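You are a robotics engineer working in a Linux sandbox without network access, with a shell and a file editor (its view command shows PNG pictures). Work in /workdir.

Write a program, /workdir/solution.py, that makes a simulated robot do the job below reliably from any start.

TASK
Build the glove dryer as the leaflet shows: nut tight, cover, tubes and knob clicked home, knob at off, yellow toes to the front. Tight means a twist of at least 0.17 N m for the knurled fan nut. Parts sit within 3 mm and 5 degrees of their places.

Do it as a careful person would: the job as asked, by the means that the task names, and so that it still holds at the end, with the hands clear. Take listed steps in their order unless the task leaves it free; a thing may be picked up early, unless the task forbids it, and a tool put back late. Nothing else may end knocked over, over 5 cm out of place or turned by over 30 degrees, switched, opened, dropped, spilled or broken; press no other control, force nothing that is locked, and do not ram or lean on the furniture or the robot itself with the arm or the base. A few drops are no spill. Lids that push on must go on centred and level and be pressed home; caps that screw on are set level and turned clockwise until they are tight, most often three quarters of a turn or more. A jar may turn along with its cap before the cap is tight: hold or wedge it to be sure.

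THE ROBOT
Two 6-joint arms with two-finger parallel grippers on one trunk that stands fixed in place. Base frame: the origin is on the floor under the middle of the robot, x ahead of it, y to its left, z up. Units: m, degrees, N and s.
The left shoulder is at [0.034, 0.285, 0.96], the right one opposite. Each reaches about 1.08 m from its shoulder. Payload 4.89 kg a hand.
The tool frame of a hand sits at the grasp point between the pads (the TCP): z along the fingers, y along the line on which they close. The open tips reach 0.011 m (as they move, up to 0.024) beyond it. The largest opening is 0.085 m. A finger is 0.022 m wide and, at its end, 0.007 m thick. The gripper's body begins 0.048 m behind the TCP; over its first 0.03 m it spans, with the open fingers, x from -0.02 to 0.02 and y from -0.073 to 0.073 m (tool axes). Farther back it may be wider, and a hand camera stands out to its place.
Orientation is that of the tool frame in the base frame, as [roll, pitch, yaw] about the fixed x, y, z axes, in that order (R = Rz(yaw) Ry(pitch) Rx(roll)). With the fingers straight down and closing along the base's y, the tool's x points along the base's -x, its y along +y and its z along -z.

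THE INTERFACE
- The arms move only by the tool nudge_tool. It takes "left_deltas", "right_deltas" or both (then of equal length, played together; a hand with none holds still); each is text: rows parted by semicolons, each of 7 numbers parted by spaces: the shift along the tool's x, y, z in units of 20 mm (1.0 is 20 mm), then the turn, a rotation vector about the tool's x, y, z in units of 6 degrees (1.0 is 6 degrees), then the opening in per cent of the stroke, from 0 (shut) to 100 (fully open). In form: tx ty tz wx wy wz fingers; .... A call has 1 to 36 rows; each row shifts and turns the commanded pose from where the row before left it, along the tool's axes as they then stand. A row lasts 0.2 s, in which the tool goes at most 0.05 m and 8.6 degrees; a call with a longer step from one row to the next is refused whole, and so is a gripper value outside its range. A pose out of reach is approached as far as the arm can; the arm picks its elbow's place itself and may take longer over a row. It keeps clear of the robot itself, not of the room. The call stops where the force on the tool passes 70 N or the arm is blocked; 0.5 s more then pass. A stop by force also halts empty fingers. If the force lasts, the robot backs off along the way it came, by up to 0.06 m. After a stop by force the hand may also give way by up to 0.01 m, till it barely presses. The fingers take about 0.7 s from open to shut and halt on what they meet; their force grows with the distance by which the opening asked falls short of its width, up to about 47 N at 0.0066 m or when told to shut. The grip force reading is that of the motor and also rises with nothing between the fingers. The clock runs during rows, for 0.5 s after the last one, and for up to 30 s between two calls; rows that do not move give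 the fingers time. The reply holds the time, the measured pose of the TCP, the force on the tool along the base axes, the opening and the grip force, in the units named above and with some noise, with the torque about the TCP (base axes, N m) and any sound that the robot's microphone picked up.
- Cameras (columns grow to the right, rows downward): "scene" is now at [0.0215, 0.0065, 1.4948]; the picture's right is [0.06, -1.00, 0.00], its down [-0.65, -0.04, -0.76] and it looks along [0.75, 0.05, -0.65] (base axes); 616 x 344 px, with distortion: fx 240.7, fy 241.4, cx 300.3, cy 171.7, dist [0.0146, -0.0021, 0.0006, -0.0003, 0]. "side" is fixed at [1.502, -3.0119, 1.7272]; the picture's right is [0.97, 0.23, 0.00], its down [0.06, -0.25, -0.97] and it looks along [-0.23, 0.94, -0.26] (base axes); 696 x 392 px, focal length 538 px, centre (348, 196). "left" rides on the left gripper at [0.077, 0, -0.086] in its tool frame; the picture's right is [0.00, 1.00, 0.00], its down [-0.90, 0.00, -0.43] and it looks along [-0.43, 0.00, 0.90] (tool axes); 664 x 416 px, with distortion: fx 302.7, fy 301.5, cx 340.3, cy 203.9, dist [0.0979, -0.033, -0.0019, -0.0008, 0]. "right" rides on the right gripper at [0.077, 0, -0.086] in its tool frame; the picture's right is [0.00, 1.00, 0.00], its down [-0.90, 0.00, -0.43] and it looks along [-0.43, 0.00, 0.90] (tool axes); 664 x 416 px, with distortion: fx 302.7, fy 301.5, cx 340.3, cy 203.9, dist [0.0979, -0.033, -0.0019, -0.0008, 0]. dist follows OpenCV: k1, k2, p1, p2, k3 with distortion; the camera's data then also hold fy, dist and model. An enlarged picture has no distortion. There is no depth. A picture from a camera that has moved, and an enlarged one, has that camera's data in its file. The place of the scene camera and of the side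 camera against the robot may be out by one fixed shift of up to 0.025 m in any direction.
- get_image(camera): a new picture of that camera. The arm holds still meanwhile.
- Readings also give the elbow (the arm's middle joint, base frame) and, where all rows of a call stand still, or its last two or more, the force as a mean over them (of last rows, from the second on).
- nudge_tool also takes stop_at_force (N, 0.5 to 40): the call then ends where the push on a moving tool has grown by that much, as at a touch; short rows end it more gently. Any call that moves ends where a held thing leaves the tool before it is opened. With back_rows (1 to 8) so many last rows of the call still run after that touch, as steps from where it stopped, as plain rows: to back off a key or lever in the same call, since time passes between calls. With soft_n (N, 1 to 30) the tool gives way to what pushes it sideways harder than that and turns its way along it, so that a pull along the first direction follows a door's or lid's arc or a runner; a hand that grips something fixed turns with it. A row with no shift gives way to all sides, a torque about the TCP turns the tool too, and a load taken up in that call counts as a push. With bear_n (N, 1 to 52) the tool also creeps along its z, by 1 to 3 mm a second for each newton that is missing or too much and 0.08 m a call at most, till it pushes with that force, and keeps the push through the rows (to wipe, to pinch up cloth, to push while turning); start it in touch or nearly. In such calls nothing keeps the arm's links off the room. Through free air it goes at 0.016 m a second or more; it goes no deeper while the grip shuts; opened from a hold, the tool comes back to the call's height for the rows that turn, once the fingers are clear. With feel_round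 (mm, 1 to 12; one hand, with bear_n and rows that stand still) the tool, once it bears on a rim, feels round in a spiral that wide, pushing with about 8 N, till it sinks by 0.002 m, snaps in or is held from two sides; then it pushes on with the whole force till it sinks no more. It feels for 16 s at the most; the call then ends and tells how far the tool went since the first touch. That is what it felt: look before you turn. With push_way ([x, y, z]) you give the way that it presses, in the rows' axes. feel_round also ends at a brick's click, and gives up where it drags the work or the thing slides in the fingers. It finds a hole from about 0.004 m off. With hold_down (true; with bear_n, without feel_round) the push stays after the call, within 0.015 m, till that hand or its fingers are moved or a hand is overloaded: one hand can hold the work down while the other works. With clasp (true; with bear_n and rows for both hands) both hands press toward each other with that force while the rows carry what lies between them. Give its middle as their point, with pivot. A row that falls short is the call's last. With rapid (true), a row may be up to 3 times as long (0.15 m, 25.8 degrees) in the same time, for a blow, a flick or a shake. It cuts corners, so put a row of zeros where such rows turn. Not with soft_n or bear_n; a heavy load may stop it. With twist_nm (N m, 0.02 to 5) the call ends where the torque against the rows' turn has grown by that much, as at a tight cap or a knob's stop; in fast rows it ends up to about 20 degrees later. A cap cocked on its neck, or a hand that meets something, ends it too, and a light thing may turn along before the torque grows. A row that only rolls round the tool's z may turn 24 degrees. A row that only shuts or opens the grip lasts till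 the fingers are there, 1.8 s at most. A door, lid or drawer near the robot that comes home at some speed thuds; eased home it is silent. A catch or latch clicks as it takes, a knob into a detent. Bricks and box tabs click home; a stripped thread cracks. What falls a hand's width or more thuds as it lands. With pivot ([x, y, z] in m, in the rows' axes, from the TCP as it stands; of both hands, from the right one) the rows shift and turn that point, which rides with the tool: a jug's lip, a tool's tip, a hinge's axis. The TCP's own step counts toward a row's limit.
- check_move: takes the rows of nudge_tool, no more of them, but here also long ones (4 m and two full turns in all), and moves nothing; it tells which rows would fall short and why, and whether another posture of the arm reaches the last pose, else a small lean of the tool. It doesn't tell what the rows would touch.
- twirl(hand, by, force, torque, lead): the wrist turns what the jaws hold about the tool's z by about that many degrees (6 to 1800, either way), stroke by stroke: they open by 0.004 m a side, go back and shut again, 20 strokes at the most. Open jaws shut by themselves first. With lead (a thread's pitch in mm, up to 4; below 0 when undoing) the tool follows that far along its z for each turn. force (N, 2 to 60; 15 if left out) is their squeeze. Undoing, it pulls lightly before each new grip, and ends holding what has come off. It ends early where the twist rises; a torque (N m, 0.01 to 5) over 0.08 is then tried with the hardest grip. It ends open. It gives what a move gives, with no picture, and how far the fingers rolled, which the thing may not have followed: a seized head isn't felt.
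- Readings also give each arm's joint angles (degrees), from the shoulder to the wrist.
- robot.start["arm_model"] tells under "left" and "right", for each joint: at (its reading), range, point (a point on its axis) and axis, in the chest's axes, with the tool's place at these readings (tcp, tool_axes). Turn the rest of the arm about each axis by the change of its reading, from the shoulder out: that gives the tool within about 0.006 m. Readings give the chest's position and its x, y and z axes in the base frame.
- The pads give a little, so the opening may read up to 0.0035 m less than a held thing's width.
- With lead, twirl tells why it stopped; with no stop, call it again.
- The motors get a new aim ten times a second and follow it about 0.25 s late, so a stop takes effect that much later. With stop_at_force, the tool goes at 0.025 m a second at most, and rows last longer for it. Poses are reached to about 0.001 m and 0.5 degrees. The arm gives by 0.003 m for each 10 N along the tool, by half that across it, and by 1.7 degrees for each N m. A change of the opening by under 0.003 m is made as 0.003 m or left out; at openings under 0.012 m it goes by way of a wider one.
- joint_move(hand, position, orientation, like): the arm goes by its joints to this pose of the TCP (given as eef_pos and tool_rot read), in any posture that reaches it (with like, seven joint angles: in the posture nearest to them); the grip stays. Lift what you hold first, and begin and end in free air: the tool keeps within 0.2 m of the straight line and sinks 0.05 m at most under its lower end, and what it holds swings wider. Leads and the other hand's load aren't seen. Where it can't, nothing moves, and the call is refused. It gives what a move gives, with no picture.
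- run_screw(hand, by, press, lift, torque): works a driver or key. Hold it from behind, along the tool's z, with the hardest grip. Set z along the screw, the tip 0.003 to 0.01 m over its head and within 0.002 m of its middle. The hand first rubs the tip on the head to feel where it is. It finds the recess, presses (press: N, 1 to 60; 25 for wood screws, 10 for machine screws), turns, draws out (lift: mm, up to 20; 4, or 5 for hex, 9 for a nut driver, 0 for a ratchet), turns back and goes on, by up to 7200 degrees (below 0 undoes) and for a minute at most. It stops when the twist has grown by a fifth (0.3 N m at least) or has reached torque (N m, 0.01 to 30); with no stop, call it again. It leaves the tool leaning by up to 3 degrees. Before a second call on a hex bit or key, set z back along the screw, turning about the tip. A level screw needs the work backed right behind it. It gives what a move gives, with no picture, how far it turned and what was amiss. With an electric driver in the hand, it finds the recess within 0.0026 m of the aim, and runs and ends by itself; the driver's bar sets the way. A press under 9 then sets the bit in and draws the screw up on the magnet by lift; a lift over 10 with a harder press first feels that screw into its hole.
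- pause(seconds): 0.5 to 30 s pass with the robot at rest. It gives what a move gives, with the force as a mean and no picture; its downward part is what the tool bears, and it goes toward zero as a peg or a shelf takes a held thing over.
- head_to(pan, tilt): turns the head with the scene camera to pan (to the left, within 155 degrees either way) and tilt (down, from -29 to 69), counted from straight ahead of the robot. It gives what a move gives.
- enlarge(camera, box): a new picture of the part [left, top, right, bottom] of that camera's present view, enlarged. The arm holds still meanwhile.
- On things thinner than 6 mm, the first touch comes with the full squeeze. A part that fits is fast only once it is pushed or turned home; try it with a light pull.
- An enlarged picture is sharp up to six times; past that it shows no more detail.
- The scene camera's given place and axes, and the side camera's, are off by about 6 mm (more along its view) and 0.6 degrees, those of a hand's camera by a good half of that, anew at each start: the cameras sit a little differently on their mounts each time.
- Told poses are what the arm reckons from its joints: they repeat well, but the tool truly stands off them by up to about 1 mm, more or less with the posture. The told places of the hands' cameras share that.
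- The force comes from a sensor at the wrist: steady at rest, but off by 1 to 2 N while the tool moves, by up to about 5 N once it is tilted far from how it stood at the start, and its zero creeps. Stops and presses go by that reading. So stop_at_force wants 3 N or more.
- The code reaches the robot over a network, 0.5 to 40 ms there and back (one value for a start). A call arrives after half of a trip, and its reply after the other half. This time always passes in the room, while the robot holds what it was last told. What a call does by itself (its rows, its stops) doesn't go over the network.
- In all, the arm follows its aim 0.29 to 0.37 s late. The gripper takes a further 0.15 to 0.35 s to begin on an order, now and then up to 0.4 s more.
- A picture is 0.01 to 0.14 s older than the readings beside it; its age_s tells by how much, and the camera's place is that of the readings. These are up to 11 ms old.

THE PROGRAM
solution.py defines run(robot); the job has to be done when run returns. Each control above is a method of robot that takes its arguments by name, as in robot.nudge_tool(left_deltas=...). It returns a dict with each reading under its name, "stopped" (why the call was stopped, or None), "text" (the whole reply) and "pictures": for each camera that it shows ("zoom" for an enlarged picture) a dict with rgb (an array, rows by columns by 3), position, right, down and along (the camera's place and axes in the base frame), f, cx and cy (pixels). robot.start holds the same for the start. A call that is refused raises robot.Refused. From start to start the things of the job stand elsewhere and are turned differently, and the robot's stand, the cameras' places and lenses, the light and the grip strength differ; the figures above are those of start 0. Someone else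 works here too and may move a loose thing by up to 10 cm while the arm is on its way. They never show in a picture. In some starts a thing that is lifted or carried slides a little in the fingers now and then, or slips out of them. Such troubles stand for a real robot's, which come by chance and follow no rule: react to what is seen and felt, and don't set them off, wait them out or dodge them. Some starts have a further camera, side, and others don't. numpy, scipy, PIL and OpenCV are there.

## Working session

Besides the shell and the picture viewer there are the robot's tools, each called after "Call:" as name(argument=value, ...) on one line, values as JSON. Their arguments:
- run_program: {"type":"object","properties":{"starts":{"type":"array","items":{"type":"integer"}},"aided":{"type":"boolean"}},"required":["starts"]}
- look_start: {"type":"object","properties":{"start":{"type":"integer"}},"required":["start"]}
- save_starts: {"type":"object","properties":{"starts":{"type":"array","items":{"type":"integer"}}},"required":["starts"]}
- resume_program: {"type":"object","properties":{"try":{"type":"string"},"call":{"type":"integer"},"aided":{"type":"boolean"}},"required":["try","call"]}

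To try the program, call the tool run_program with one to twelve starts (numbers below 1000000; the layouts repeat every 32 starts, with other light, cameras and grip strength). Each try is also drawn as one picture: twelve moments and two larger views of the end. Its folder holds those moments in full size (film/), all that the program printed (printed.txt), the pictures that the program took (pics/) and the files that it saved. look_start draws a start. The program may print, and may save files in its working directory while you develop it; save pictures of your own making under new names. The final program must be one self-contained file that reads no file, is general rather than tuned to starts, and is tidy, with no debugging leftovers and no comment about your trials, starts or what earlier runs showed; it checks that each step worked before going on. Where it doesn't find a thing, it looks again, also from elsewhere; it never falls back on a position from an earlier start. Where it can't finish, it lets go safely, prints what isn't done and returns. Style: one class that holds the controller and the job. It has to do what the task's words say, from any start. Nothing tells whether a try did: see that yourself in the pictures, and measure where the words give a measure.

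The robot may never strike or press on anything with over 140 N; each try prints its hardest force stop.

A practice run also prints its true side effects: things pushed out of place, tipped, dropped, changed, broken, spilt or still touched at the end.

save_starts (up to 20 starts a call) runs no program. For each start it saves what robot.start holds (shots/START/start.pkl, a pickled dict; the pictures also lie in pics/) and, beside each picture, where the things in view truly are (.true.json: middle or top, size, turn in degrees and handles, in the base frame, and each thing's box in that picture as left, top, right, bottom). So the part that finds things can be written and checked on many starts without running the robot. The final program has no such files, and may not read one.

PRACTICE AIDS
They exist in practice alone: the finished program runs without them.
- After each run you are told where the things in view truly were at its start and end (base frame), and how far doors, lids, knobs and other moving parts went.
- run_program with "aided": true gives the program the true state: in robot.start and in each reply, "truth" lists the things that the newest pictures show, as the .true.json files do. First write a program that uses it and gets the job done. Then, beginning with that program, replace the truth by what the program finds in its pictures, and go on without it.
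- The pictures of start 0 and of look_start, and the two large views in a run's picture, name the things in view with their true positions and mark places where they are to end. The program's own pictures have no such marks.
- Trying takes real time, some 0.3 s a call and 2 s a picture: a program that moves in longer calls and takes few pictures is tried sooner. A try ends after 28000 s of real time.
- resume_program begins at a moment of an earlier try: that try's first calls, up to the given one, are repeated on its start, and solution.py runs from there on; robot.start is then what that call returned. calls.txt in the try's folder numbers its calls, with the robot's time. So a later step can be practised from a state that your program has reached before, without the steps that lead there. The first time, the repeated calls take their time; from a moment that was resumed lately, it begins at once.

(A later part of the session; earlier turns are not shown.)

Call:
run_program(starts=[3154,2002,3058,3090,3250,3282,3314,3346,3095,2007], aided=true)

```text
start 3154: the program ran to its end; ended at 202 s after 162 calls; force stops 0; side effects: none; picture: runs/030_start3154/film.png
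truly, at the start (base frame, m): glove dryer base middle [0.867, -0.184, 0.787], turned -95.0 degrees; fan middle [0.723, 0.073, 0.749], turned 168.0 degrees; air filter middle [0.846, 0.313, 0.759], turned -131.0 degrees; scent cartridge middle [1.021, -0.144, 0.76], turned 1.0 degrees; seal collar middle [0.689, 0.355, 0.746], turned 137.0 degrees; boot nozzle middle [0.786, 0.428, 0.77], turned 127.0 degrees; seal collar middle [1.027, 0.02, 0.746], turned 64.0 degrees; boot nozzle middle [1.127, -0.297, 0.77], turned 1.0 degrees; seal collar middle [0.691, 0.171, 0.746], turned 149.0 degrees; glove nozzle middle [0.81, 0.021, 0.781], turned 12.0 degrees; seal collar middle [0.772, 0.147, 0.746], turned 24.0 degrees; glove nozzle middle [0.851, -0.418, 0.781], turned -70.0 degrees; knurled fan nut middle [0.685, -0.016, 0.745], turned -180.0 degrees; fan cover middle [0.679, -0.232, 0.77], turned -150.0 degrees; timer knob middle [0.69, -0.123, 0.748], turned -27.0 degrees; long air tube middle [1.008, 0.259, 0.758], turned 21.0 degrees
truly, at the end (base frame, m): glove dryer base middle [0.867, -0.184, 0.787], turned -95.0 degrees; fan middle [0.867, -0.184, 0.814], turned 163.0 degrees; air filter middle [0.846, 0.313, 0.759], turned -131.0 degrees; scent cartridge middle [0.669, -0.06, 0.76], turned -60.0 degrees; seal collar middle [0.689, 0.355, 0.746], turned 137.0 degrees; boot nozzle middle [0.786, 0.428, 0.77], turned 127.0 degrees; seal collar middle [1.027, 0.02, 0.746], turned 64.0 degrees; boot nozzle middle [1.167, -0.285, 0.77], turned -57.0 degrees; seal collar middle [0.691, 0.171, 0.746], turned 149.0 degrees; glove nozzle middle [0.81, 0.021, 0.781], turned 12.0 degrees; seal collar middle [0.772, 0.147, 0.746], turned 24.0 degrees; glove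 nozzle middle [0.851, -0.418, 0.781], turned -70.0 degrees; knurled fan nut middle [0.685, -0.016, 0.745], turned -180.0 degrees; fan cover middle [0.679, -0.232, 0.77], turned -150.0 degrees; timer knob middle [0.69, -0.123, 0.748], turned -27.0 degrees; long air tube middle [1.008, 0.259, 0.758], turned 21.0 degrees
t=103 trying again, as the boot nozzle slipped out of the fingers
t=199 stopped, as DEV: stop; not done: fan nut, filter, cover, knob, cartridge, collar, collar, collar, collar, short tube, short tube, long tube, long tube, glove nozzle, glove nozzle, boot nozzle, boot nozzle

start 2002: the program ran to its end; ended at 228 s after 170 calls; force stops 0; side effects: none; picture: runs/030_start2002/film.png
truly, at the start (base frame, m): glove dryer base middle [0.867, -0.184, 0.787], turned -95.0 degrees; fan middle [0.723, 0.073, 0.749], turned 168.0 degrees; air filter middle [0.846, 0.313, 0.759], turned -131.0 degrees; scent cartridge middle [1.021, -0.144, 0.76], turned 1.0 degrees; seal collar middle [0.689, 0.355, 0.746], turned 137.0 degrees; boot nozzle middle [0.786, 0.428, 0.77], turned 127.0 degrees; seal collar middle [1.027, 0.02, 0.746], turned 64.0 degrees; boot nozzle middle [1.127, -0.297, 0.77], turned 1.0 degrees; seal collar middle [0.691, 0.171, 0.746], turned 149.0 degrees; glove nozzle middle [0.81, 0.021, 0.781], turned 12.0 degrees; seal collar middle [0.772, 0.147, 0.746], turned 24.0 degrees; glove nozzle middle [0.851, -0.418, 0.781], turned -70.0 degrees; knurled fan nut middle [0.685, -0.016, 0.745], turned -180.0 degrees; fan cover middle [0.679, -0.232, 0.77], turned -150.0 degrees; timer knob middle [0.69, -0.123, 0.748], turned -27.0 degrees; long air tube middle [1.008, 0.259, 0.758], turned 21.0 degrees
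truly, at the end (base frame, m): glove dryer base middle [0.867, -0.184, 0.787], turned -95.0 degrees; fan middle [0.866, -0.184, 0.814], turned 162.0 degrees; air filter middle [0.846, 0.313, 0.759], turned -131.0 degrees; scent cartridge middle [0.685, 0.228, 0.76], turned 60.0 degrees; seal collar middle [0.689, 0.355, 0.746], turned 137.0 degrees; boot nozzle middle [0.786, 0.428, 0.77], turned 127.0 degrees; seal collar middle [1.027, 0.02, 0.746], turned 64.0 degrees; boot nozzle middle [0.754, 0.246, 0.77], turned 31.0 degrees; seal collar middle [0.691, 0.171, 0.746], turned 149.0 degrees; glove nozzle middle [0.81, 0.021, 0.781], turned 12.0 degrees; seal collar middle [0.772, 0.147, 0.746], turned 24.0 degrees; glove nozzle middle [0.851, -0.418, 0.781], turned -70.0 degrees; knurled fan nut middle [0.685, -0.016, 0.745], turned -180.0 degrees; fan cover middle [0.679, -0.232, 0.77], turned -150.0 degrees; timer knob middle [0.69, -0.123, 0.748], turned -27.0 degrees; long air tube middle [1.008, 0.259, 0.758], turned 21.0 degrees
t=100 trying again, as the boot nozzle lies otherwise than it seemed
t=225 stopped, as DEV: stop; not done: fan nut, filter, cover, knob, cartridge, collar, collar, collar, collar, short tube, short tube, long tube, long tube, glove nozzle, glove nozzle, boot nozzle, boot nozzle

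start 3058: the program ran to its end; ended at 225 s after 168 calls; force stops 0; side effects: none; picture: runs/030_start3058/film.png
truly, at the start (base frame, m): glove dryer base middle [0.867, -0.184, 0.787], turned -95.0 degrees; fan middle [0.723, 0.073, 0.749], turned 168.0 degrees; air filter middle [0.846, 0.313, 0.759], turned -131.0 degrees; scent cartridge middle [1.021, -0.143, 0.76], turned 1.0 degrees; seal collar middle [0.689, 0.355, 0.746], turned 137.0 degrees; boot nozzle middle [0.785, 0.429, 0.77], turned 127.0 degrees; seal collar middle [1.027, 0.02, 0.746], turned 64.0 degrees; boot nozzle middle [1.127, -0.296, 0.77], turned 1.0 degrees; seal collar middle [0.691, 0.171, 0.746], turned 150.0 degrees; glove nozzle middle [0.81, 0.021, 0.781], turned 12.0 degrees; seal collar middle [0.772, 0.147, 0.746], turned 24.0 degrees; glove nozzle middle [0.851, -0.418, 0.781], turned -70.0 degrees; knurled fan nut middle [0.685, -0.016, 0.745], turned -179.0 degrees; fan cover middle [0.679, -0.232, 0.77], turned -150.0 degrees; timer knob middle [0.69, -0.123, 0.748], turned -27.0 degrees; long air tube middle [1.008, 0.26, 0.758], turned 21.0 degrees
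truly, at the end (base frame, m): glove dryer base middle [0.867, -0.184, 0.787], turned -95.0 degrees; fan middle [0.867, -0.183, 0.814], turned -152.0 degrees; air filter middle [0.846, 0.313, 0.759], turned -131.0 degrees; scent cartridge middle [0.685, 0.116, 0.76], turned 30.0 degrees; seal collar middle [0.689, 0.355, 0.746], turned 137.0 degrees; boot nozzle middle [0.785, 0.429, 0.77], turned 127.0 degrees; seal collar middle [1.027, 0.02, 0.746], turned 64.0 degrees; boot nozzle middle [0.755, 0.246, 0.77], turned 32.0 degrees; seal collar middle [0.691, 0.171, 0.746], turned 150.0 degrees; glove nozzle middle [0.81, 0.021, 0.781], turned 12.0 degrees; seal collar middle [0.772, 0.147, 0.746], turned 24.0 degrees; glove nozzle middle [0.851, -0.418, 0.781], turned -70.0 degrees; knurled fan nut middle [0.685, -0.016, 0.745], turned -179.0 degrees; fan cover middle [0.679, -0.232, 0.77], turned -150.0 degrees; timer knob middle [0.69, -0.123, 0.748], turned -27.0 degrees; long air tube middle [1.008, 0.26, 0.758], turned 21.0 degrees
t=220 stopped, as DEV: stop; not done: fan nut, filter, cover, knob, cartridge, collar, collar, collar, collar, short tube, short tube, long tube, long tube, glove nozzle, glove nozzle, boot nozzle, boot nozzle

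start 3090: the program ran to its end; ended at 215 s after 166 calls; force stops 0; side effects: none; picture: runs/030_start3090/film.png
truly, at the start (base frame, m): glove dryer base middle [0.867, -0.184, 0.787], turned -95.0 degrees; fan middle [0.723, 0.073, 0.749], turned 168.0 degrees; air filter middle [0.846, 0.313, 0.759], turned -131.0 degrees; scent cartridge middle [1.021, -0.144, 0.76], turned 1.0 degrees; seal collar middle [0.689, 0.355, 0.746], turned 137.0 degrees; boot nozzle middle [0.786, 0.428, 0.77], turned 127.0 degrees; seal collar middle [1.027, 0.02, 0.746], turned 64.0 degrees; boot nozzle middle [1.127, -0.297, 0.77], turned 1.0 degrees; seal collar middle [0.691, 0.171, 0.746], turned 149.0 degrees; glove nozzle middle [0.81, 0.021, 0.781], turned 12.0 degrees; seal collar middle [0.772, 0.147, 0.746], turned 24.0 degrees; glove nozzle middle [0.851, -0.418, 0.781], turned -70.0 degrees; knurled fan nut middle [0.685, -0.016, 0.745], turned -180.0 degrees; fan cover middle [0.679, -0.232, 0.77], turned -150.0 degrees; timer knob middle [0.69, -0.123, 0.748], turned -27.0 degrees; long air tube middle [1.008, 0.259, 0.758], turned 21.0 degrees
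truly, at the end (base frame, m): glove dryer base middle [0.867, -0.184, 0.787], turned -95.0 degrees; fan middle [0.866, -0.184, 0.814], turned -152.0 degrees; air filter middle [0.846, 0.313, 0.759], turned -131.0 degrees; scent cartridge middle [0.684, 0.116, 0.76], turned 30.0 degrees; seal collar middle [0.689, 0.355, 0.746], turned 137.0 degrees; boot nozzle middle [0.786, 0.428, 0.77], turned 127.0 degrees; seal collar middle [1.027, 0.02, 0.746], turned 64.0 degrees; boot nozzle middle [0.756, 0.247, 0.77], turned 31.0 degrees; seal collar middle [0.691, 0.171, 0.746], turned 149.0 degrees; glove nozzle middle [0.81, 0.021, 0.781], turned 12.0 degrees; seal collar middle [0.772, 0.147, 0.746], turned 24.0 degrees; glove nozzle middle [0.851, -0.418, 0.781], turned -70.0 degrees; knurled fan nut middle [0.685, -0.016, 0.745], turned -180.0 degrees; fan cover middle [0.679, -0.232, 0.77], turned -150.0 degrees; timer knob middle [0.69, -0.123, 0.748], turned -27.0 degrees; long air tube middle [1.008, 0.259, 0.758], turned 21.0 degrees
t=210 stopped, as DEV: stop; not done: fan nut, filter, cover, knob, cartridge, collar, collar, collar, collar, short tube, short tube, long tube, long tube, glove nozzle, glove nozzle, boot nozzle, boot nozzle

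start 3250: the program ran to its end; ended at 220 s after 170 calls; force stops 0; side effects: none; picture: runs/030_start3250/film.png
truly, at the start (base frame, m): glove dryer base middle [0.867, -0.184, 0.787], turned -95.0 degrees; fan middle [0.723, 0.073, 0.749], turned 168.0 degrees; air filter middle [0.846, 0.313, 0.759], turned -131.0 degrees; seal collar middle [0.689, 0.355, 0.746], turned 137.0 degrees; boot nozzle middle [0.786, 0.428, 0.77], turned 127.0 degrees; seal collar middle [1.027, 0.02, 0.746], turned 64.0 degrees; boot nozzle middle [1.127, -0.297, 0.77], turned 1.0 degrees; seal collar middle [0.691, 0.171, 0.746], turned 149.0 degrees; glove nozzle middle [0.81, 0.021, 0.781], turned 12.0 degrees; seal collar middle [0.772, 0.147, 0.746], turned 24.0 degrees; glove nozzle middle [0.851, -0.418, 0.781], turned -70.0 degrees; knurled fan nut middle [0.685, -0.016, 0.745], turned -180.0 degrees; fan cover middle [0.679, -0.232, 0.77], turned -150.0 degrees; timer knob middle [0.69, -0.123, 0.748], turned -27.0 degrees; long air tube middle [1.008, 0.259, 0.758], turned 21.0 degrees; long air tube middle [0.922, -0.406, 0.81], turned 172.0 degrees
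truly, at the end (base frame, m): glove dryer base middle [0.867, -0.184, 0.787], turned -95.0 degrees; fan middle [0.866, -0.184, 0.814], turned 163.0 degrees; air filter middle [0.846, 0.313, 0.759], turned -131.0 degrees; scent cartridge middle [0.684, 0.227, 0.76], turned 60.0 degrees; seal collar middle [0.689, 0.355, 0.746], turned 137.0 degrees; boot nozzle middle [0.786, 0.428, 0.77], turned 127.0 degrees; seal collar middle [1.027, 0.02, 0.746], turned 64.0 degrees; boot nozzle middle [0.755, 0.244, 0.77], turned 30.0 degrees; seal collar middle [0.691, 0.171, 0.746], turned 149.0 degrees; glove nozzle middle [0.81, 0.021, 0.781], turned 12.0 degrees; seal collar middle [0.772, 0.147, 0.746], turned 24.0 degrees; glove nozzle middle [0.851, -0.418, 0.781], turned -70.0 degrees; knurled fan nut middle [0.685, -0.016, 0.745], turned -180.0 degrees; fan cover middle [0.679, -0.232, 0.77], turned -150.0 degrees; timer knob middle [0.69, -0.123, 0.748], turned -27.0 degrees; long air tube middle [1.008, 0.259, 0.758], turned 21.0 degrees
t=95 trying again, as the boot nozzle lies otherwise than it seemed
t=215 stopped, as DEV: stop; not done: fan nut, filter, cover, knob, cartridge, collar, collar, collar, collar, short tube, short tube, long tube, long tube, glove nozzle, glove nozzle, boot nozzle, boot nozzle

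start 3282: the program ran to its end; ended at 223 s after 170 calls; force stops 0; side effects: none; picture: runs/030_start3282/film.png
truly, at the start (base frame, m): glove dryer base middle [0.867, -0.184, 0.787], turned -95.0 degrees; fan middle [0.723, 0.073, 0.749], turned 168.0 degrees; air filter middle [0.846, 0.313, 0.759], turned -131.0 degrees; scent cartridge middle [1.021, -0.143, 0.76], turned 1.0 degrees; seal collar middle [0.689, 0.355, 0.746], turned 137.0 degrees; boot nozzle middle [0.785, 0.429, 0.77], turned 127.0 degrees; seal collar middle [1.027, 0.02, 0.746], turned 64.0 degrees; boot nozzle middle [1.127, -0.296, 0.77], turned 1.0 degrees; seal collar middle [0.691, 0.171, 0.746], turned 150.0 degrees; glove nozzle middle [0.81, 0.021, 0.781], turned 12.0 degrees; seal collar middle [0.772, 0.147, 0.746], turned 24.0 degrees; glove nozzle middle [0.851, -0.418, 0.781], turned -70.0 degrees; knurled fan nut middle [0.685, -0.016, 0.745], turned -179.0 degrees; fan cover middle [0.679, -0.232, 0.77], turned -150.0 degrees; timer knob middle [0.69, -0.123, 0.748], turned -27.0 degrees; long air tube middle [1.008, 0.26, 0.758], turned 21.0 degrees
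truly, at the end (base frame, m): glove dryer base middle [0.867, -0.184, 0.787], turned -95.0 degrees; fan middle [0.867, -0.184, 0.814], turned -152.0 degrees; air filter middle [0.846, 0.313, 0.759], turned -131.0 degrees; scent cartridge middle [0.684, 0.116, 0.76], turned 30.0 degrees; seal collar middle [0.689, 0.355, 0.746], turned 137.0 degrees; boot nozzle middle [0.785, 0.429, 0.77], turned 127.0 degrees; seal collar middle [1.027, 0.02, 0.746], turned 64.0 degrees; boot nozzle middle [0.753, 0.246, 0.77], turned 31.0 degrees; seal collar middle [0.691, 0.171, 0.746], turned 150.0 degrees; glove nozzle middle [0.81, 0.021, 0.781], turned 12.0 degrees; seal collar middle [0.772, 0.147, 0.746], turned 24.0 degrees; glove nozzle middle [0.851, -0.418, 0.781], turned -70.0 degrees; knurled fan nut middle [0.685, -0.016, 0.745], turned -179.0 degrees; fan cover middle [0.679, -0.232, 0.77], turned -150.0 degrees; timer knob middle [0.69, -0.123, 0.748], turned -27.0 degrees; long air tube middle [1.008, 0.26, 0.758], turned 21.0 degrees
t=96 trying again, as the boot nozzle lies otherwise than it seemed
t=219 stopped, as DEV: stop; not done: fan nut, filter, cover, knob, cartridge, collar, collar, collar, collar, short tube, short tube, long tube, long tube, glove nozzle, glove nozzle, boot nozzle, boot nozzle

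start 3314: the program ran to its end; ended at 233 s after 170 calls; force stops 0; side effects: none; picture: runs/030_start3314/film.png
truly, at the start (base frame, m): glove dryer base middle [0.867, -0.184, 0.787], turned -95.0 degrees; fan middle [0.723, 0.073, 0.749], turned 168.0 degrees; air filter middle [0.846, 0.313, 0.759], turned -131.0 degrees; scent cartridge middle [1.021, -0.144, 0.76], turned 1.0 degrees; seal collar middle [0.689, 0.355, 0.746], turned 137.0 degrees; boot nozzle middle [0.786, 0.428, 0.77], turned 127.0 degrees; seal collar middle [1.027, 0.02, 0.746], turned 64.0 degrees; boot nozzle middle [1.127, -0.297, 0.77], turned 1.0 degrees; seal collar middle [0.691, 0.171, 0.746], turned 149.0 degrees; glove nozzle middle [0.81, 0.021, 0.781], turned 12.0 degrees; seal collar middle [0.772, 0.147, 0.746], turned 24.0 degrees; glove nozzle middle [0.851, -0.418, 0.781], turned -70.0 degrees; knurled fan nut middle [0.685, -0.016, 0.745], turned -180.0 degrees; fan cover middle [0.679, -0.232, 0.77], turned -150.0 degrees; timer knob middle [0.69, -0.123, 0.748], turned -27.0 degrees; long air tube middle [1.008, 0.259, 0.758], turned 21.0 degrees
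truly, at the end (base frame, m): glove dryer base middle [0.867, -0.184, 0.787], turned -95.0 degrees; fan middle [0.866, -0.184, 0.814], turned 151.0 degrees; air filter middle [0.846, 0.313, 0.759], turned -131.0 degrees; scent cartridge middle [0.683, 0.035, 0.76], turned 30.0 degrees; seal collar middle [0.689, 0.355, 0.746], turned 137.0 degrees; boot nozzle middle [0.786, 0.428, 0.77], turned 127.0 degrees; seal collar middle [1.027, 0.02, 0.746], turned 64.0 degrees; boot nozzle middle [0.756, 0.245, 0.77], turned 31.0 degrees; seal collar middle [0.691, 0.171, 0.746], turned 149.0 degrees; glove nozzle middle [0.81, 0.021, 0.781], turned 12.0 degrees; seal collar middle [0.772, 0.147, 0.746], turned 24.0 degrees; glove nozzle middle [0.851, -0.418, 0.781], turned -70.0 degrees; knurled fan nut middle [0.685, -0.016, 0.745], turned -180.0 degrees; fan cover middle [0.679, -0.232, 0.77], turned -150.0 degrees; timer knob middle [0.69, -0.123, 0.748], turned -27.0 degrees; long air tube middle [1.008, 0.259, 0.758], turned 21.0 degrees
t=228 stopped, as DEV: stop; not done: fan nut, filter, cover, knob, cartridge, collar, collar, collar, collar, short tube, short tube, long tube, long tube, glove nozzle, glove nozzle, boot nozzle, boot nozzle

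start 3346: the program ran to its end; ended at 222 s after 167 calls; force stops 0; side effects: none; picture: runs/030_start3346/film.png
truly, at the start (base frame, m): glove dryer base middle [0.867, -0.184, 0.787], turned -95.0 degrees; fan middle [0.723, 0.073, 0.749], turned 168.0 degrees; air filter middle [0.846, 0.313, 0.759], turned -131.0 degrees; scent cartridge middle [1.021, -0.144, 0.76], turned 1.0 degrees; seal collar middle [0.689, 0.355, 0.746], turned 137.0 degrees; boot nozzle middle [0.786, 0.428, 0.77], turned 127.0 degrees; seal collar middle [1.027, 0.02, 0.746], turned 64.0 degrees; boot nozzle middle [1.127, -0.297, 0.77], turned 1.0 degrees; seal collar middle [0.691, 0.171, 0.746], turned 149.0 degrees; glove nozzle middle [0.81, 0.021, 0.781], turned 12.0 degrees; seal collar middle [0.772, 0.147, 0.746], turned 24.0 degrees; glove nozzle middle [0.851, -0.418, 0.781], turned -70.0 degrees; knurled fan nut middle [0.685, -0.016, 0.745], turned -180.0 degrees; fan cover middle [0.679, -0.232, 0.77], turned -150.0 degrees; timer knob middle [0.69, -0.123, 0.748], turned -27.0 degrees; long air tube middle [1.008, 0.259, 0.758], turned 21.0 degrees
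truly, at the end (base frame, m): glove dryer base middle [0.867, -0.184, 0.787], turned -95.0 degrees; fan middle [0.866, -0.184, 0.814], turned -152.0 degrees; air filter middle [0.846, 0.313, 0.759], turned -131.0 degrees; scent cartridge middle [0.683, 0.115, 0.76], turned 30.0 degrees; seal collar middle [0.689, 0.355, 0.746], turned 137.0 degrees; boot nozzle middle [0.786, 0.428, 0.77], turned 127.0 degrees; seal collar middle [1.027, 0.02, 0.746], turned 64.0 degrees; boot nozzle middle [0.753, 0.246, 0.77], turned 31.0 degrees; seal collar middle [0.691, 0.171, 0.746], turned 149.0 degrees; glove nozzle middle [0.81, 0.021, 0.781], turned 12.0 degrees; seal collar middle [0.772, 0.147, 0.746], turned 24.0 degrees; glove nozzle middle [0.851, -0.418, 0.781], turned -70.0 degrees; knurled fan nut middle [0.685, -0.016, 0.745], turned -180.0 degrees; fan cover middle [0.679, -0.232, 0.77], turned -150.0 degrees; timer knob middle [0.69, -0.123, 0.748], turned -27.0 degrees; long air tube middle [1.008, 0.259, 0.758], turned 21.0 degrees
t=218 stopped, as DEV: stop; not done: fan nut, filter, cover, knob, cartridge, collar, collar, collar, collar, short tube, short tube, long tube, long tube, glove nozzle, glove nozzle, boot nozzle, boot nozzle

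start 3095: the program ran to its end; ended at 187 s after 149 calls; force stops 0; side effects: none; picture: runs/030_start3095/film.png
truly, at the start (base frame, m): glove dryer base middle [0.87, -0.175, 0.787], turned -90.0 degrees; fan middle [0.658, 0.045, 0.749], turned -162.0 degrees; air filter middle [0.698, 0.357, 0.759], turned 16.0 degrees; scent cartridge middle [0.708, -0.387, 0.76], turned 101.0 degrees; seal collar middle [0.733, 0.451, 0.746], turned 166.0 degrees; boot nozzle middle [0.885, 0.437, 0.77], turned 75.0 degrees; seal collar middle [0.793, 0.037, 0.746], turned -17.0 degrees; boot nozzle middle [1.094, -0.218, 0.77], turned -117.0 degrees; seal collar middle [0.84, 0.345, 0.746], turned -160.0 degrees; glove nozzle middle [0.799, 0.205, 0.781], turned 173.0 degrees; seal collar middle [0.71, 0.252, 0.746], turned -107.0 degrees; glove nozzle middle [0.62, -0.433, 0.781], turned 150.0 degrees; knurled fan nut middle [0.717, 0.077, 0.745], turned -41.0 degrees; fan cover middle [0.794, -0.426, 0.77], turned -167.0 degrees; timer knob middle [0.711, -0.148, 0.748], turned -42.0 degrees; long air tube middle [0.956, 0.314, 0.81], turned 167.0 degrees
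truly, at the end (base frame, m): glove dryer base middle [0.87, -0.175, 0.787], turned -90.0 degrees; fan middle [0.87, -0.176, 0.814], turned -177.0 degrees; air filter middle [0.698, 0.357, 0.759], turned 16.0 degrees; scent cartridge middle [0.708, -0.387, 0.76], turned 101.0 degrees; seal collar middle [0.733, 0.451, 0.746], turned 166.0 degrees; boot nozzle middle [0.885, 0.437, 0.77], turned 75.0 degrees; seal collar middle [0.793, 0.037, 0.746], turned -17.0 degrees; boot nozzle middle [0.685, -0.266, 0.77], turned 8.0 degrees; seal collar middle [0.84, 0.345, 0.746], turned -160.0 degrees; glove nozzle middle [0.799, 0.205, 0.781], turned 173.0 degrees; seal collar middle [0.71, 0.252, 0.746], turned -107.0 degrees; glove nozzle middle [0.62, -0.433, 0.781], turned 150.0 degrees; knurled fan nut middle [0.717, 0.077, 0.745], turned -41.0 degrees; fan cover middle [0.794, -0.426, 0.77], turned -167.0 degrees; timer knob middle [0.711, -0.148, 0.748], turned -42.0 degrees; long air tube middle [0.956, 0.314, 0.81], turned 167.0 degrees
t=83 trying again, as the fingers did not close on the boot nozzle as they should
t=183 stopped, as DEV: stop; not done: fan nut, filter, cover, knob, cartridge, collar, collar, collar, collar, short tube, short tube, long tube, long tube, glove nozzle, glove nozzle, boot nozzle, boot nozzle

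start 2007: the program ran to its end; ended at 167 s after 137 calls; force stops 0; side effects: none; picture: runs/030_start2007/film.png
truly, at the start (base frame, m): glove dryer base middle [0.87, -0.175, 0.787], turned -90.0 degrees; fan middle [0.658, 0.045, 0.749], turned -162.0 degrees; air filter middle [0.698, 0.357, 0.759], turned 16.0 degrees; scent cartridge middle [0.708, -0.387, 0.76], turned 101.0 degrees; seal collar middle [0.733, 0.451, 0.746], turned 166.0 degrees; boot nozzle middle [0.885, 0.437, 0.77], turned 75.0 degrees; seal collar middle [0.793, 0.037, 0.746], turned -17.0 degrees; boot nozzle middle [1.094, -0.218, 0.77], turned -117.0 degrees; seal collar middle [0.84, 0.345, 0.746], turned -160.0 degrees; glove nozzle middle [0.799, 0.205, 0.781], turned 173.0 degrees; seal collar middle [0.71, 0.252, 0.746], turned -107.0 degrees; glove nozzle middle [0.62, -0.433, 0.781], turned 150.0 degrees; knurled fan nut middle [0.717, 0.077, 0.745], turned -41.0 degrees; fan cover middle [0.794, -0.426, 0.77], turned -167.0 degrees; timer knob middle [0.711, -0.148, 0.748], turned -42.0 degrees; long air tube middle [0.956, 0.314, 0.81], turned 167.0 degrees
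truly, at the end (base frame, m): glove dryer base middle [0.87, -0.175, 0.787], turned -90.0 degrees; fan middle [0.869, -0.175, 0.814], turned -169.0 degrees; air filter middle [0.698, 0.357, 0.759], turned 16.0 degrees; scent cartridge middle [0.708, -0.387, 0.76], turned 101.0 degrees; seal collar middle [0.733, 0.451, 0.746], turned 166.0 degrees; boot nozzle middle [0.885, 0.437, 0.77], turned 75.0 degrees; seal collar middle [0.793, 0.037, 0.746], turned -17.0 degrees; boot nozzle middle [0.676, -0.264, 0.77], turned -26.0 degrees; seal collar middle [0.84, 0.345, 0.746], turned -160.0 degrees; glove nozzle middle [0.799, 0.205, 0.781], turned 173.0 degrees; seal collar middle [0.71, 0.252, 0.746], turned -107.0 degrees; glove nozzle middle [0.62, -0.433, 0.781], turned 150.0 degrees; knurled fan nut middle [0.717, 0.077, 0.745], turned -41.0 degrees; fan cover middle [0.794, -0.426, 0.77], turned -167.0 degrees; timer knob middle [0.711, -0.148, 0.748], turned -42.0 degrees; long air tube middle [0.956, 0.314, 0.81], turned 167.0 degrees
t=163 stopped, as DEV: stop; not done: fan nut, filter, cover, knob, cartridge, collar, collar, collar, collar, short tube, short tube, long tube, long tube, glove nozzle, glove nozzle, boot nozzle, boot nozzle
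```

```bash
cd /workdir && ls && diff -r src dev/src_028; ls runs | tail -30; cat runs/030_start3154/log.txt | head -80
```

```text
__pycache__
dev
old
pics
runs
shots
solution.py
src
start0
diff -r src/e_plan.py dev/src_028/e_plan.py
25c25
<     arm = ARM_RADIUS + 0.025 * ramp((tools[:, 2, 3] - scene.table.height) / MM, DECK - 3, DECK + 14)
---
>     arm = ARM_RADIUS + 0.025 * ramp(tools[:, 2, 3] - scene.table.height, 0.03, 0.07)
197c197
<                 penalty = 3 + (skew / 20) ** 2 + (taper / 7) ** 2 + shortfall(len(between), 120, 60)
---
>                 penalty = 3 + (skew / 20) ** 2 + (taper / 15) ** 2 + shortfall(len(between), 120, 60)
028_start2000
028_start2001
028_start2002
028_start2003
028_start2004
028_start2005
028_start2006
028_start2007
028_start2008
028_start2009
029_start3026
029_start3031
029_start3058
029_start3063
029_start3090
029_start3095
029_start3122
029_start3154
029_start3186
029_start3218
030_start2002
030_start2007
030_start3058
030_start3090
030_start3095
030_start3154
030_start3250
030_start3282
030_start3314
030_start3346
survey()
  #1 t2  L5 <0.4994 0.1406 1.1195 l180 h165> w85.2/85.0 g0 F[-1  0 -1] R5 <0.4994 -0.1396 1.1202 l180 h-165> w85.2/85.0 g0 F[0 1 0]  
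  #6 t4  L5 <0.6599 0.1401 1.1201 l180 h-160> w85.2/85.0 g0 F[-1  0  0] R5 <0.6602 -0.1399 1.1203 l180 h160> w85.2/85.0 g0 F[0 0 0]  
  #11 t6  L5 <0.7796 0.1402 1.1200 l175 h160> w85.2/85.0 g0 F[-1 -1  0] R5 <0.7803 -0.1398 1.1198 l175 h-160> w85.2/85.0 g0 F[0 0 0]  
  #16 t7  L4 <0.8300 0.1608 1.1200 l158 h-180> w85.2/85.0 g0 F[0 0 0] R4 <0.8300 -0.1601 1.1202 l158 h180> w85.2/85.0 g0 F[0 0 0]  
  #21 t9  L5 <0.8295 0.3811 1.1198 l162 h160> w85.2/85.0 g0 F[ 0 -1  1] R5 <0.8299 -0.3805 1.1197 l162 h-160> w85.2/85.0 g0 F[ 0  1 -1]  
  #26 t11  L6 <0.7399 0.4002 1.1205 l180 h-160> w85.2/85.0 g0 F[ 0  0 -1] R6 <0.7402 -0.4004 1.1204 l180 h160> w85.2/85.0 g0 F[0 0 0]  
  #31 t13  L6 <0.6202 0.3998 1.1194 l180 h155> w85.2/85.0 g0 F[-1 -1  0] R6 <0.6202 -0.4001 1.1195 l180 h-155> w85.2/85.0 g0 F[0 0 0]  
  #36 t15  L5 <0.4799 0.3800 1.1197 l180 h-165> w85.2/85.0 g0 F[-1  0  0] R5 <0.4799 -0.3806 1.1199 l180 h165> w85.2/85.0 g0 F[0 0 0]  
  take_stock([32])
    park(right)
    plan_route() = route(room 177 cost 0.74 ) 
    #41 t20  L14 <0.8349 -0.1004 1.0330 l159 h-159> w85.2/85.0 g0 F[-1 -1  0]  
    plan_route() = route(room 177 cost 0.19 ) 
    #44 t23  L11 <0.8289 -0.1053 1.0343 l157 h113> w85.2/85.0 g0 F[-1 -1  0]  
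    plan_route() = route(room 179 cost 0.34 ) 
    #47 t25  L6 <0.7254 -0.1742 1.0080 l142 h144> w85.2/85.0 g0 F[ 2 -1 -1]  
    plan_route() = route(room 179 cost 0.25 ) 
    #49 t28  L10 <0.7651 -0.1790 1.0294 l156 h76> w85.2/85.0 g0 F[0 0 0]  
    park(left)
      plan_route() = route(room 198 cost 0.88 ) 
      #51 t33  L22 <0.4206 0.4501 1.1197 l180 h-180> w85.2/85.0 g0 F[-1 -1  0]  
    plan_route() = route(room 201 cost 0.59 ) 
    #52 t37  R14 <0.8370 -0.1375 1.0436 l169 h-105> w85.2/85.0 g0 F[0 0 0]  
    plan_route() = route(room 196 cost 0.26 ) 
    #55 t40  R12 <0.7989 -0.1676 1.0411 l161 h166> w85.2/85.0 g0 F[0 0 0]  
    plan_route() = route(room 155 cost 0.33 ) 
    #58 t42  R6 <0.7746 -0.2862 1.0076 l143 h-162> w85.2/85.0 g0 F[ 0  1 -1]  
    plan_route() = route(room 155 cost 0.36 ) 
    #60 t45  R11 <0.8576 -0.2414 1.0433 l168 h128> w85.2/85.0 g0 F[0 0 0]  
    calibrate() = [<0.8673 -0.1839 0.7400 l0 h-95> {'left': array([[ 1.    , -0.006 ,  0.0009, -0.0005],
       [ 0.006 ,  1.    , -0.0045, -0.0022],
       [-0.0008,  0.0045,  1.    , -0.0014],
       [ 0.    ,  0.    ,  0.    ,  1.    ]]), 'right': array([[ 1.    , -0.0063, -0.0058, -0.0002],
       [ 0.0063,  1.    ,  0.0033,  0.0007],
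       [ 0.0058, -0.0033,  1.    ,  0.0033],
       [ 0.    ,  0.    ,  0.    ,  1.    ]])}] 
      mounts [array([-0.5, -2.2, -1.4,  0.3,  0. ,  0.3]), array([-0.2,  0.7,  3.3, -0.2, -0.3,  0.4])]
  base <0.8673 -0.1839 0.7400 l0 h-95> est-true [0.3 0.1 0. ] yaw -0.0 parts 18 of 18
     [fan <0.7230 0.0727 0.7400 l0 h-0>] 0.84 est-true [ 0.  -0.3  0. ] yaw -0.0
     [collar <1.0279 0.0202 0.7400 l0 h0>] 0.71 est-true [0.9 0.2 0. ] yaw 0.0
     [fan nut <0.6848 -0.0159 0.7400 l0 h-0>] 0.70 est-true [-0.2  0.1  0.5] yaw -0.0
     [collar <0.7723 0.1470 0.7400 l0 h-0>] 0.69 est-true [ 0.3 -0.   0. ] yaw -0.0
     [filter <0.8468 0.3131 0.7400 l0 h0>] 0.69 est-true [0.8 0.1 0. ] yaw 0.0
     [boot nozzle <1.1275 -0.2817 0.7400 l0 h2>] 0.68 est-true [1.  0.3 0.1] yaw 0.8
     [knob <0.6912 -0.1228 0.7400 l0 h-25>] 0.66 est-true [1.2 0.2 0.2] yaw 2.3
     [glove nozzle <0.8514 -0.4178 0.7400 l0 h109>] 0.66 est-true [0.4 0.2 0.5] yaw -1.4
     [collar <0.6891 0.3551 0.7400 l0 h-0>] 0.64 est-true [0.1 0.1 0. ] yaw -0.0
     [collar <0.6912 0.1707 0.7400 l0 h0>] 0.64 est-true [ 0.2 -0.3  0. ] yaw 0.0
     [glove nozzle <0.8107 0.0211 0.7400 l0 h13>] 0.63 est-true [0.7 0.1 0.5] yaw 1.0
     [short tube <0.9037 0.0091 0.7580 l90 h62>] 0.61 truth-
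     [cover <0.6801 -0.2317 0.7400 l0 h-0>] 0.60 est-true [1.1 0.3 0.5] yaw -0.0
     [boot nozzle <0.7742 0.4197 0.7400 l0 h127>] 0.59 est-true [0.2 0.7 0.1] yaw -0.1
     [long tube <1.0326 0.1938 0.7580 l90 h-77>] 0.51 est-true [ 0.2  0.4 -0. ] yaw 0.0
     [cartridge <1.0215 -0.1434 0.7400 l0 h2>] 0.58 est-true [0.5 0.6 0. ] yaw 1.3
     [long tube <0.9226 -0.4058 0.7400 l0 h0>] 0.48 truth-
     [short tube <0.8680 0.1628 0.7580 l90 h79>] 0.55 truth-
next_move([[fan <0.0000 0.0000 0.0650 l0 h0>]]) = MOVE(long tube right <0.9226 -0.4058 0.7400 l0 h-15> tool<0.9226 -0.4058 0.8672 l180 h165> w36 -> <0.7320 -0.0920 0.7400 l0 h15> tool<0.7320 -0.0920 0.8672 l180 h-165> cost 5.7 table) cpu 2.2
pick(MOVE(long tube right <0.9226 -0.4058 0.7400 l0 h-15> tool<0.9226 -0.4058 0.8672 l180 h165> w36 -> <0.7320 -0.0920 0.7400 l0 h15> tool<0.7320 -0.0920 0.8672 l180 h-165> cost 5.7 table))
  park(left)
  plan_route() = route(room 33 cost 0.34 ) 
  #62 t68  R5 <0.9231 -0.4056 0.9274 l180 h165> w50.4/50.0 g0 F[0 0 1]  
  look_at_part(right, [long tube <0.9226 -0.4058 0.7400 l0 h-15>])
    see [view44] fit(sup 0.62 match 0.80 seen 101 vals [-0.6 -0.2 -0.   0.  -0.   0.  -0.5])
    now [long tube <0.9220 -0.4060 0.7400 l0 h-15>] truth-
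  #64 t69  R1 <0.9221 -0.4058 0.9060 l180 h165> w50.4/50.0 g0 F[0 0 1]  
  #65 t71  R8 <0.9221 -0.4060 0.8666 l180 h165> w50.4/50.0 g0 F[0 0 0] {'stop_at_force': 6} 
  #66 t73  R3 <0.9221 -0.4060 0.8667 l180 h165> w35.6/0.0 g51 F[0 0 0]  
  #67 t75  R5 <0.9221 -0.4062 0.8812 l180 h165> w35.6/0.0 g50 F[ 0  0 -1] {'stop_at_force': 8} 
set_down(<0.7320 -0.0920 0.7400 l0 h15>)
  bring_over(<0.7320 -0.0920 0.7400 l0 h15>, 0.045)
    plan_route() = route(room 14 cost 2.25 <0.9220 -0.4060 0.9217 l180 h165> <0.8601 -0.3000 1.0367 l180 h179> <0.7321 -0.0920 0.9517 l180 h-165>) cpu 1.7
    #68 t78  R2 <0.9222 -0.4062 0.9214 l180 h165> w35.6/0.0 g50 F[0 0 0]  
    #69 t80  R7 <0.8606 -0.2999 1.0371 l180 h178> w35.6/0.0 g50 F[ 0  0 -1]  
    #70 t82  R11 <0.7328 -0.0919 0.9532 l180 h-165> w35.6/0.0 g49 F[ 0  0 -1]  
    #71 t84  R2 <0.7328 -0.0918 0.9121 l180 h-165> w35.6/0.0 g50 F[0 0 0]  
    find_in_hand() = fit(sup 0.60 match 0.67 seen 74 vals [-0.3 -0.2 -0.3  0.2 -0.3  0.   0.4]) 
       <0.7328 -0.0916 0.7851 l0 h15> moved [ 0.2  0.2 -0.3  0.2 -0.3  0. ] truth-
  plan_route() = route(room 8 cost 0.10 ) 
  #73 t86  R2 <0.7330 -0.0917 0.8751 l180 h-165> w35.6/0.0 g50 F[0 0 0] {'stop_at_force': 6} 
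```

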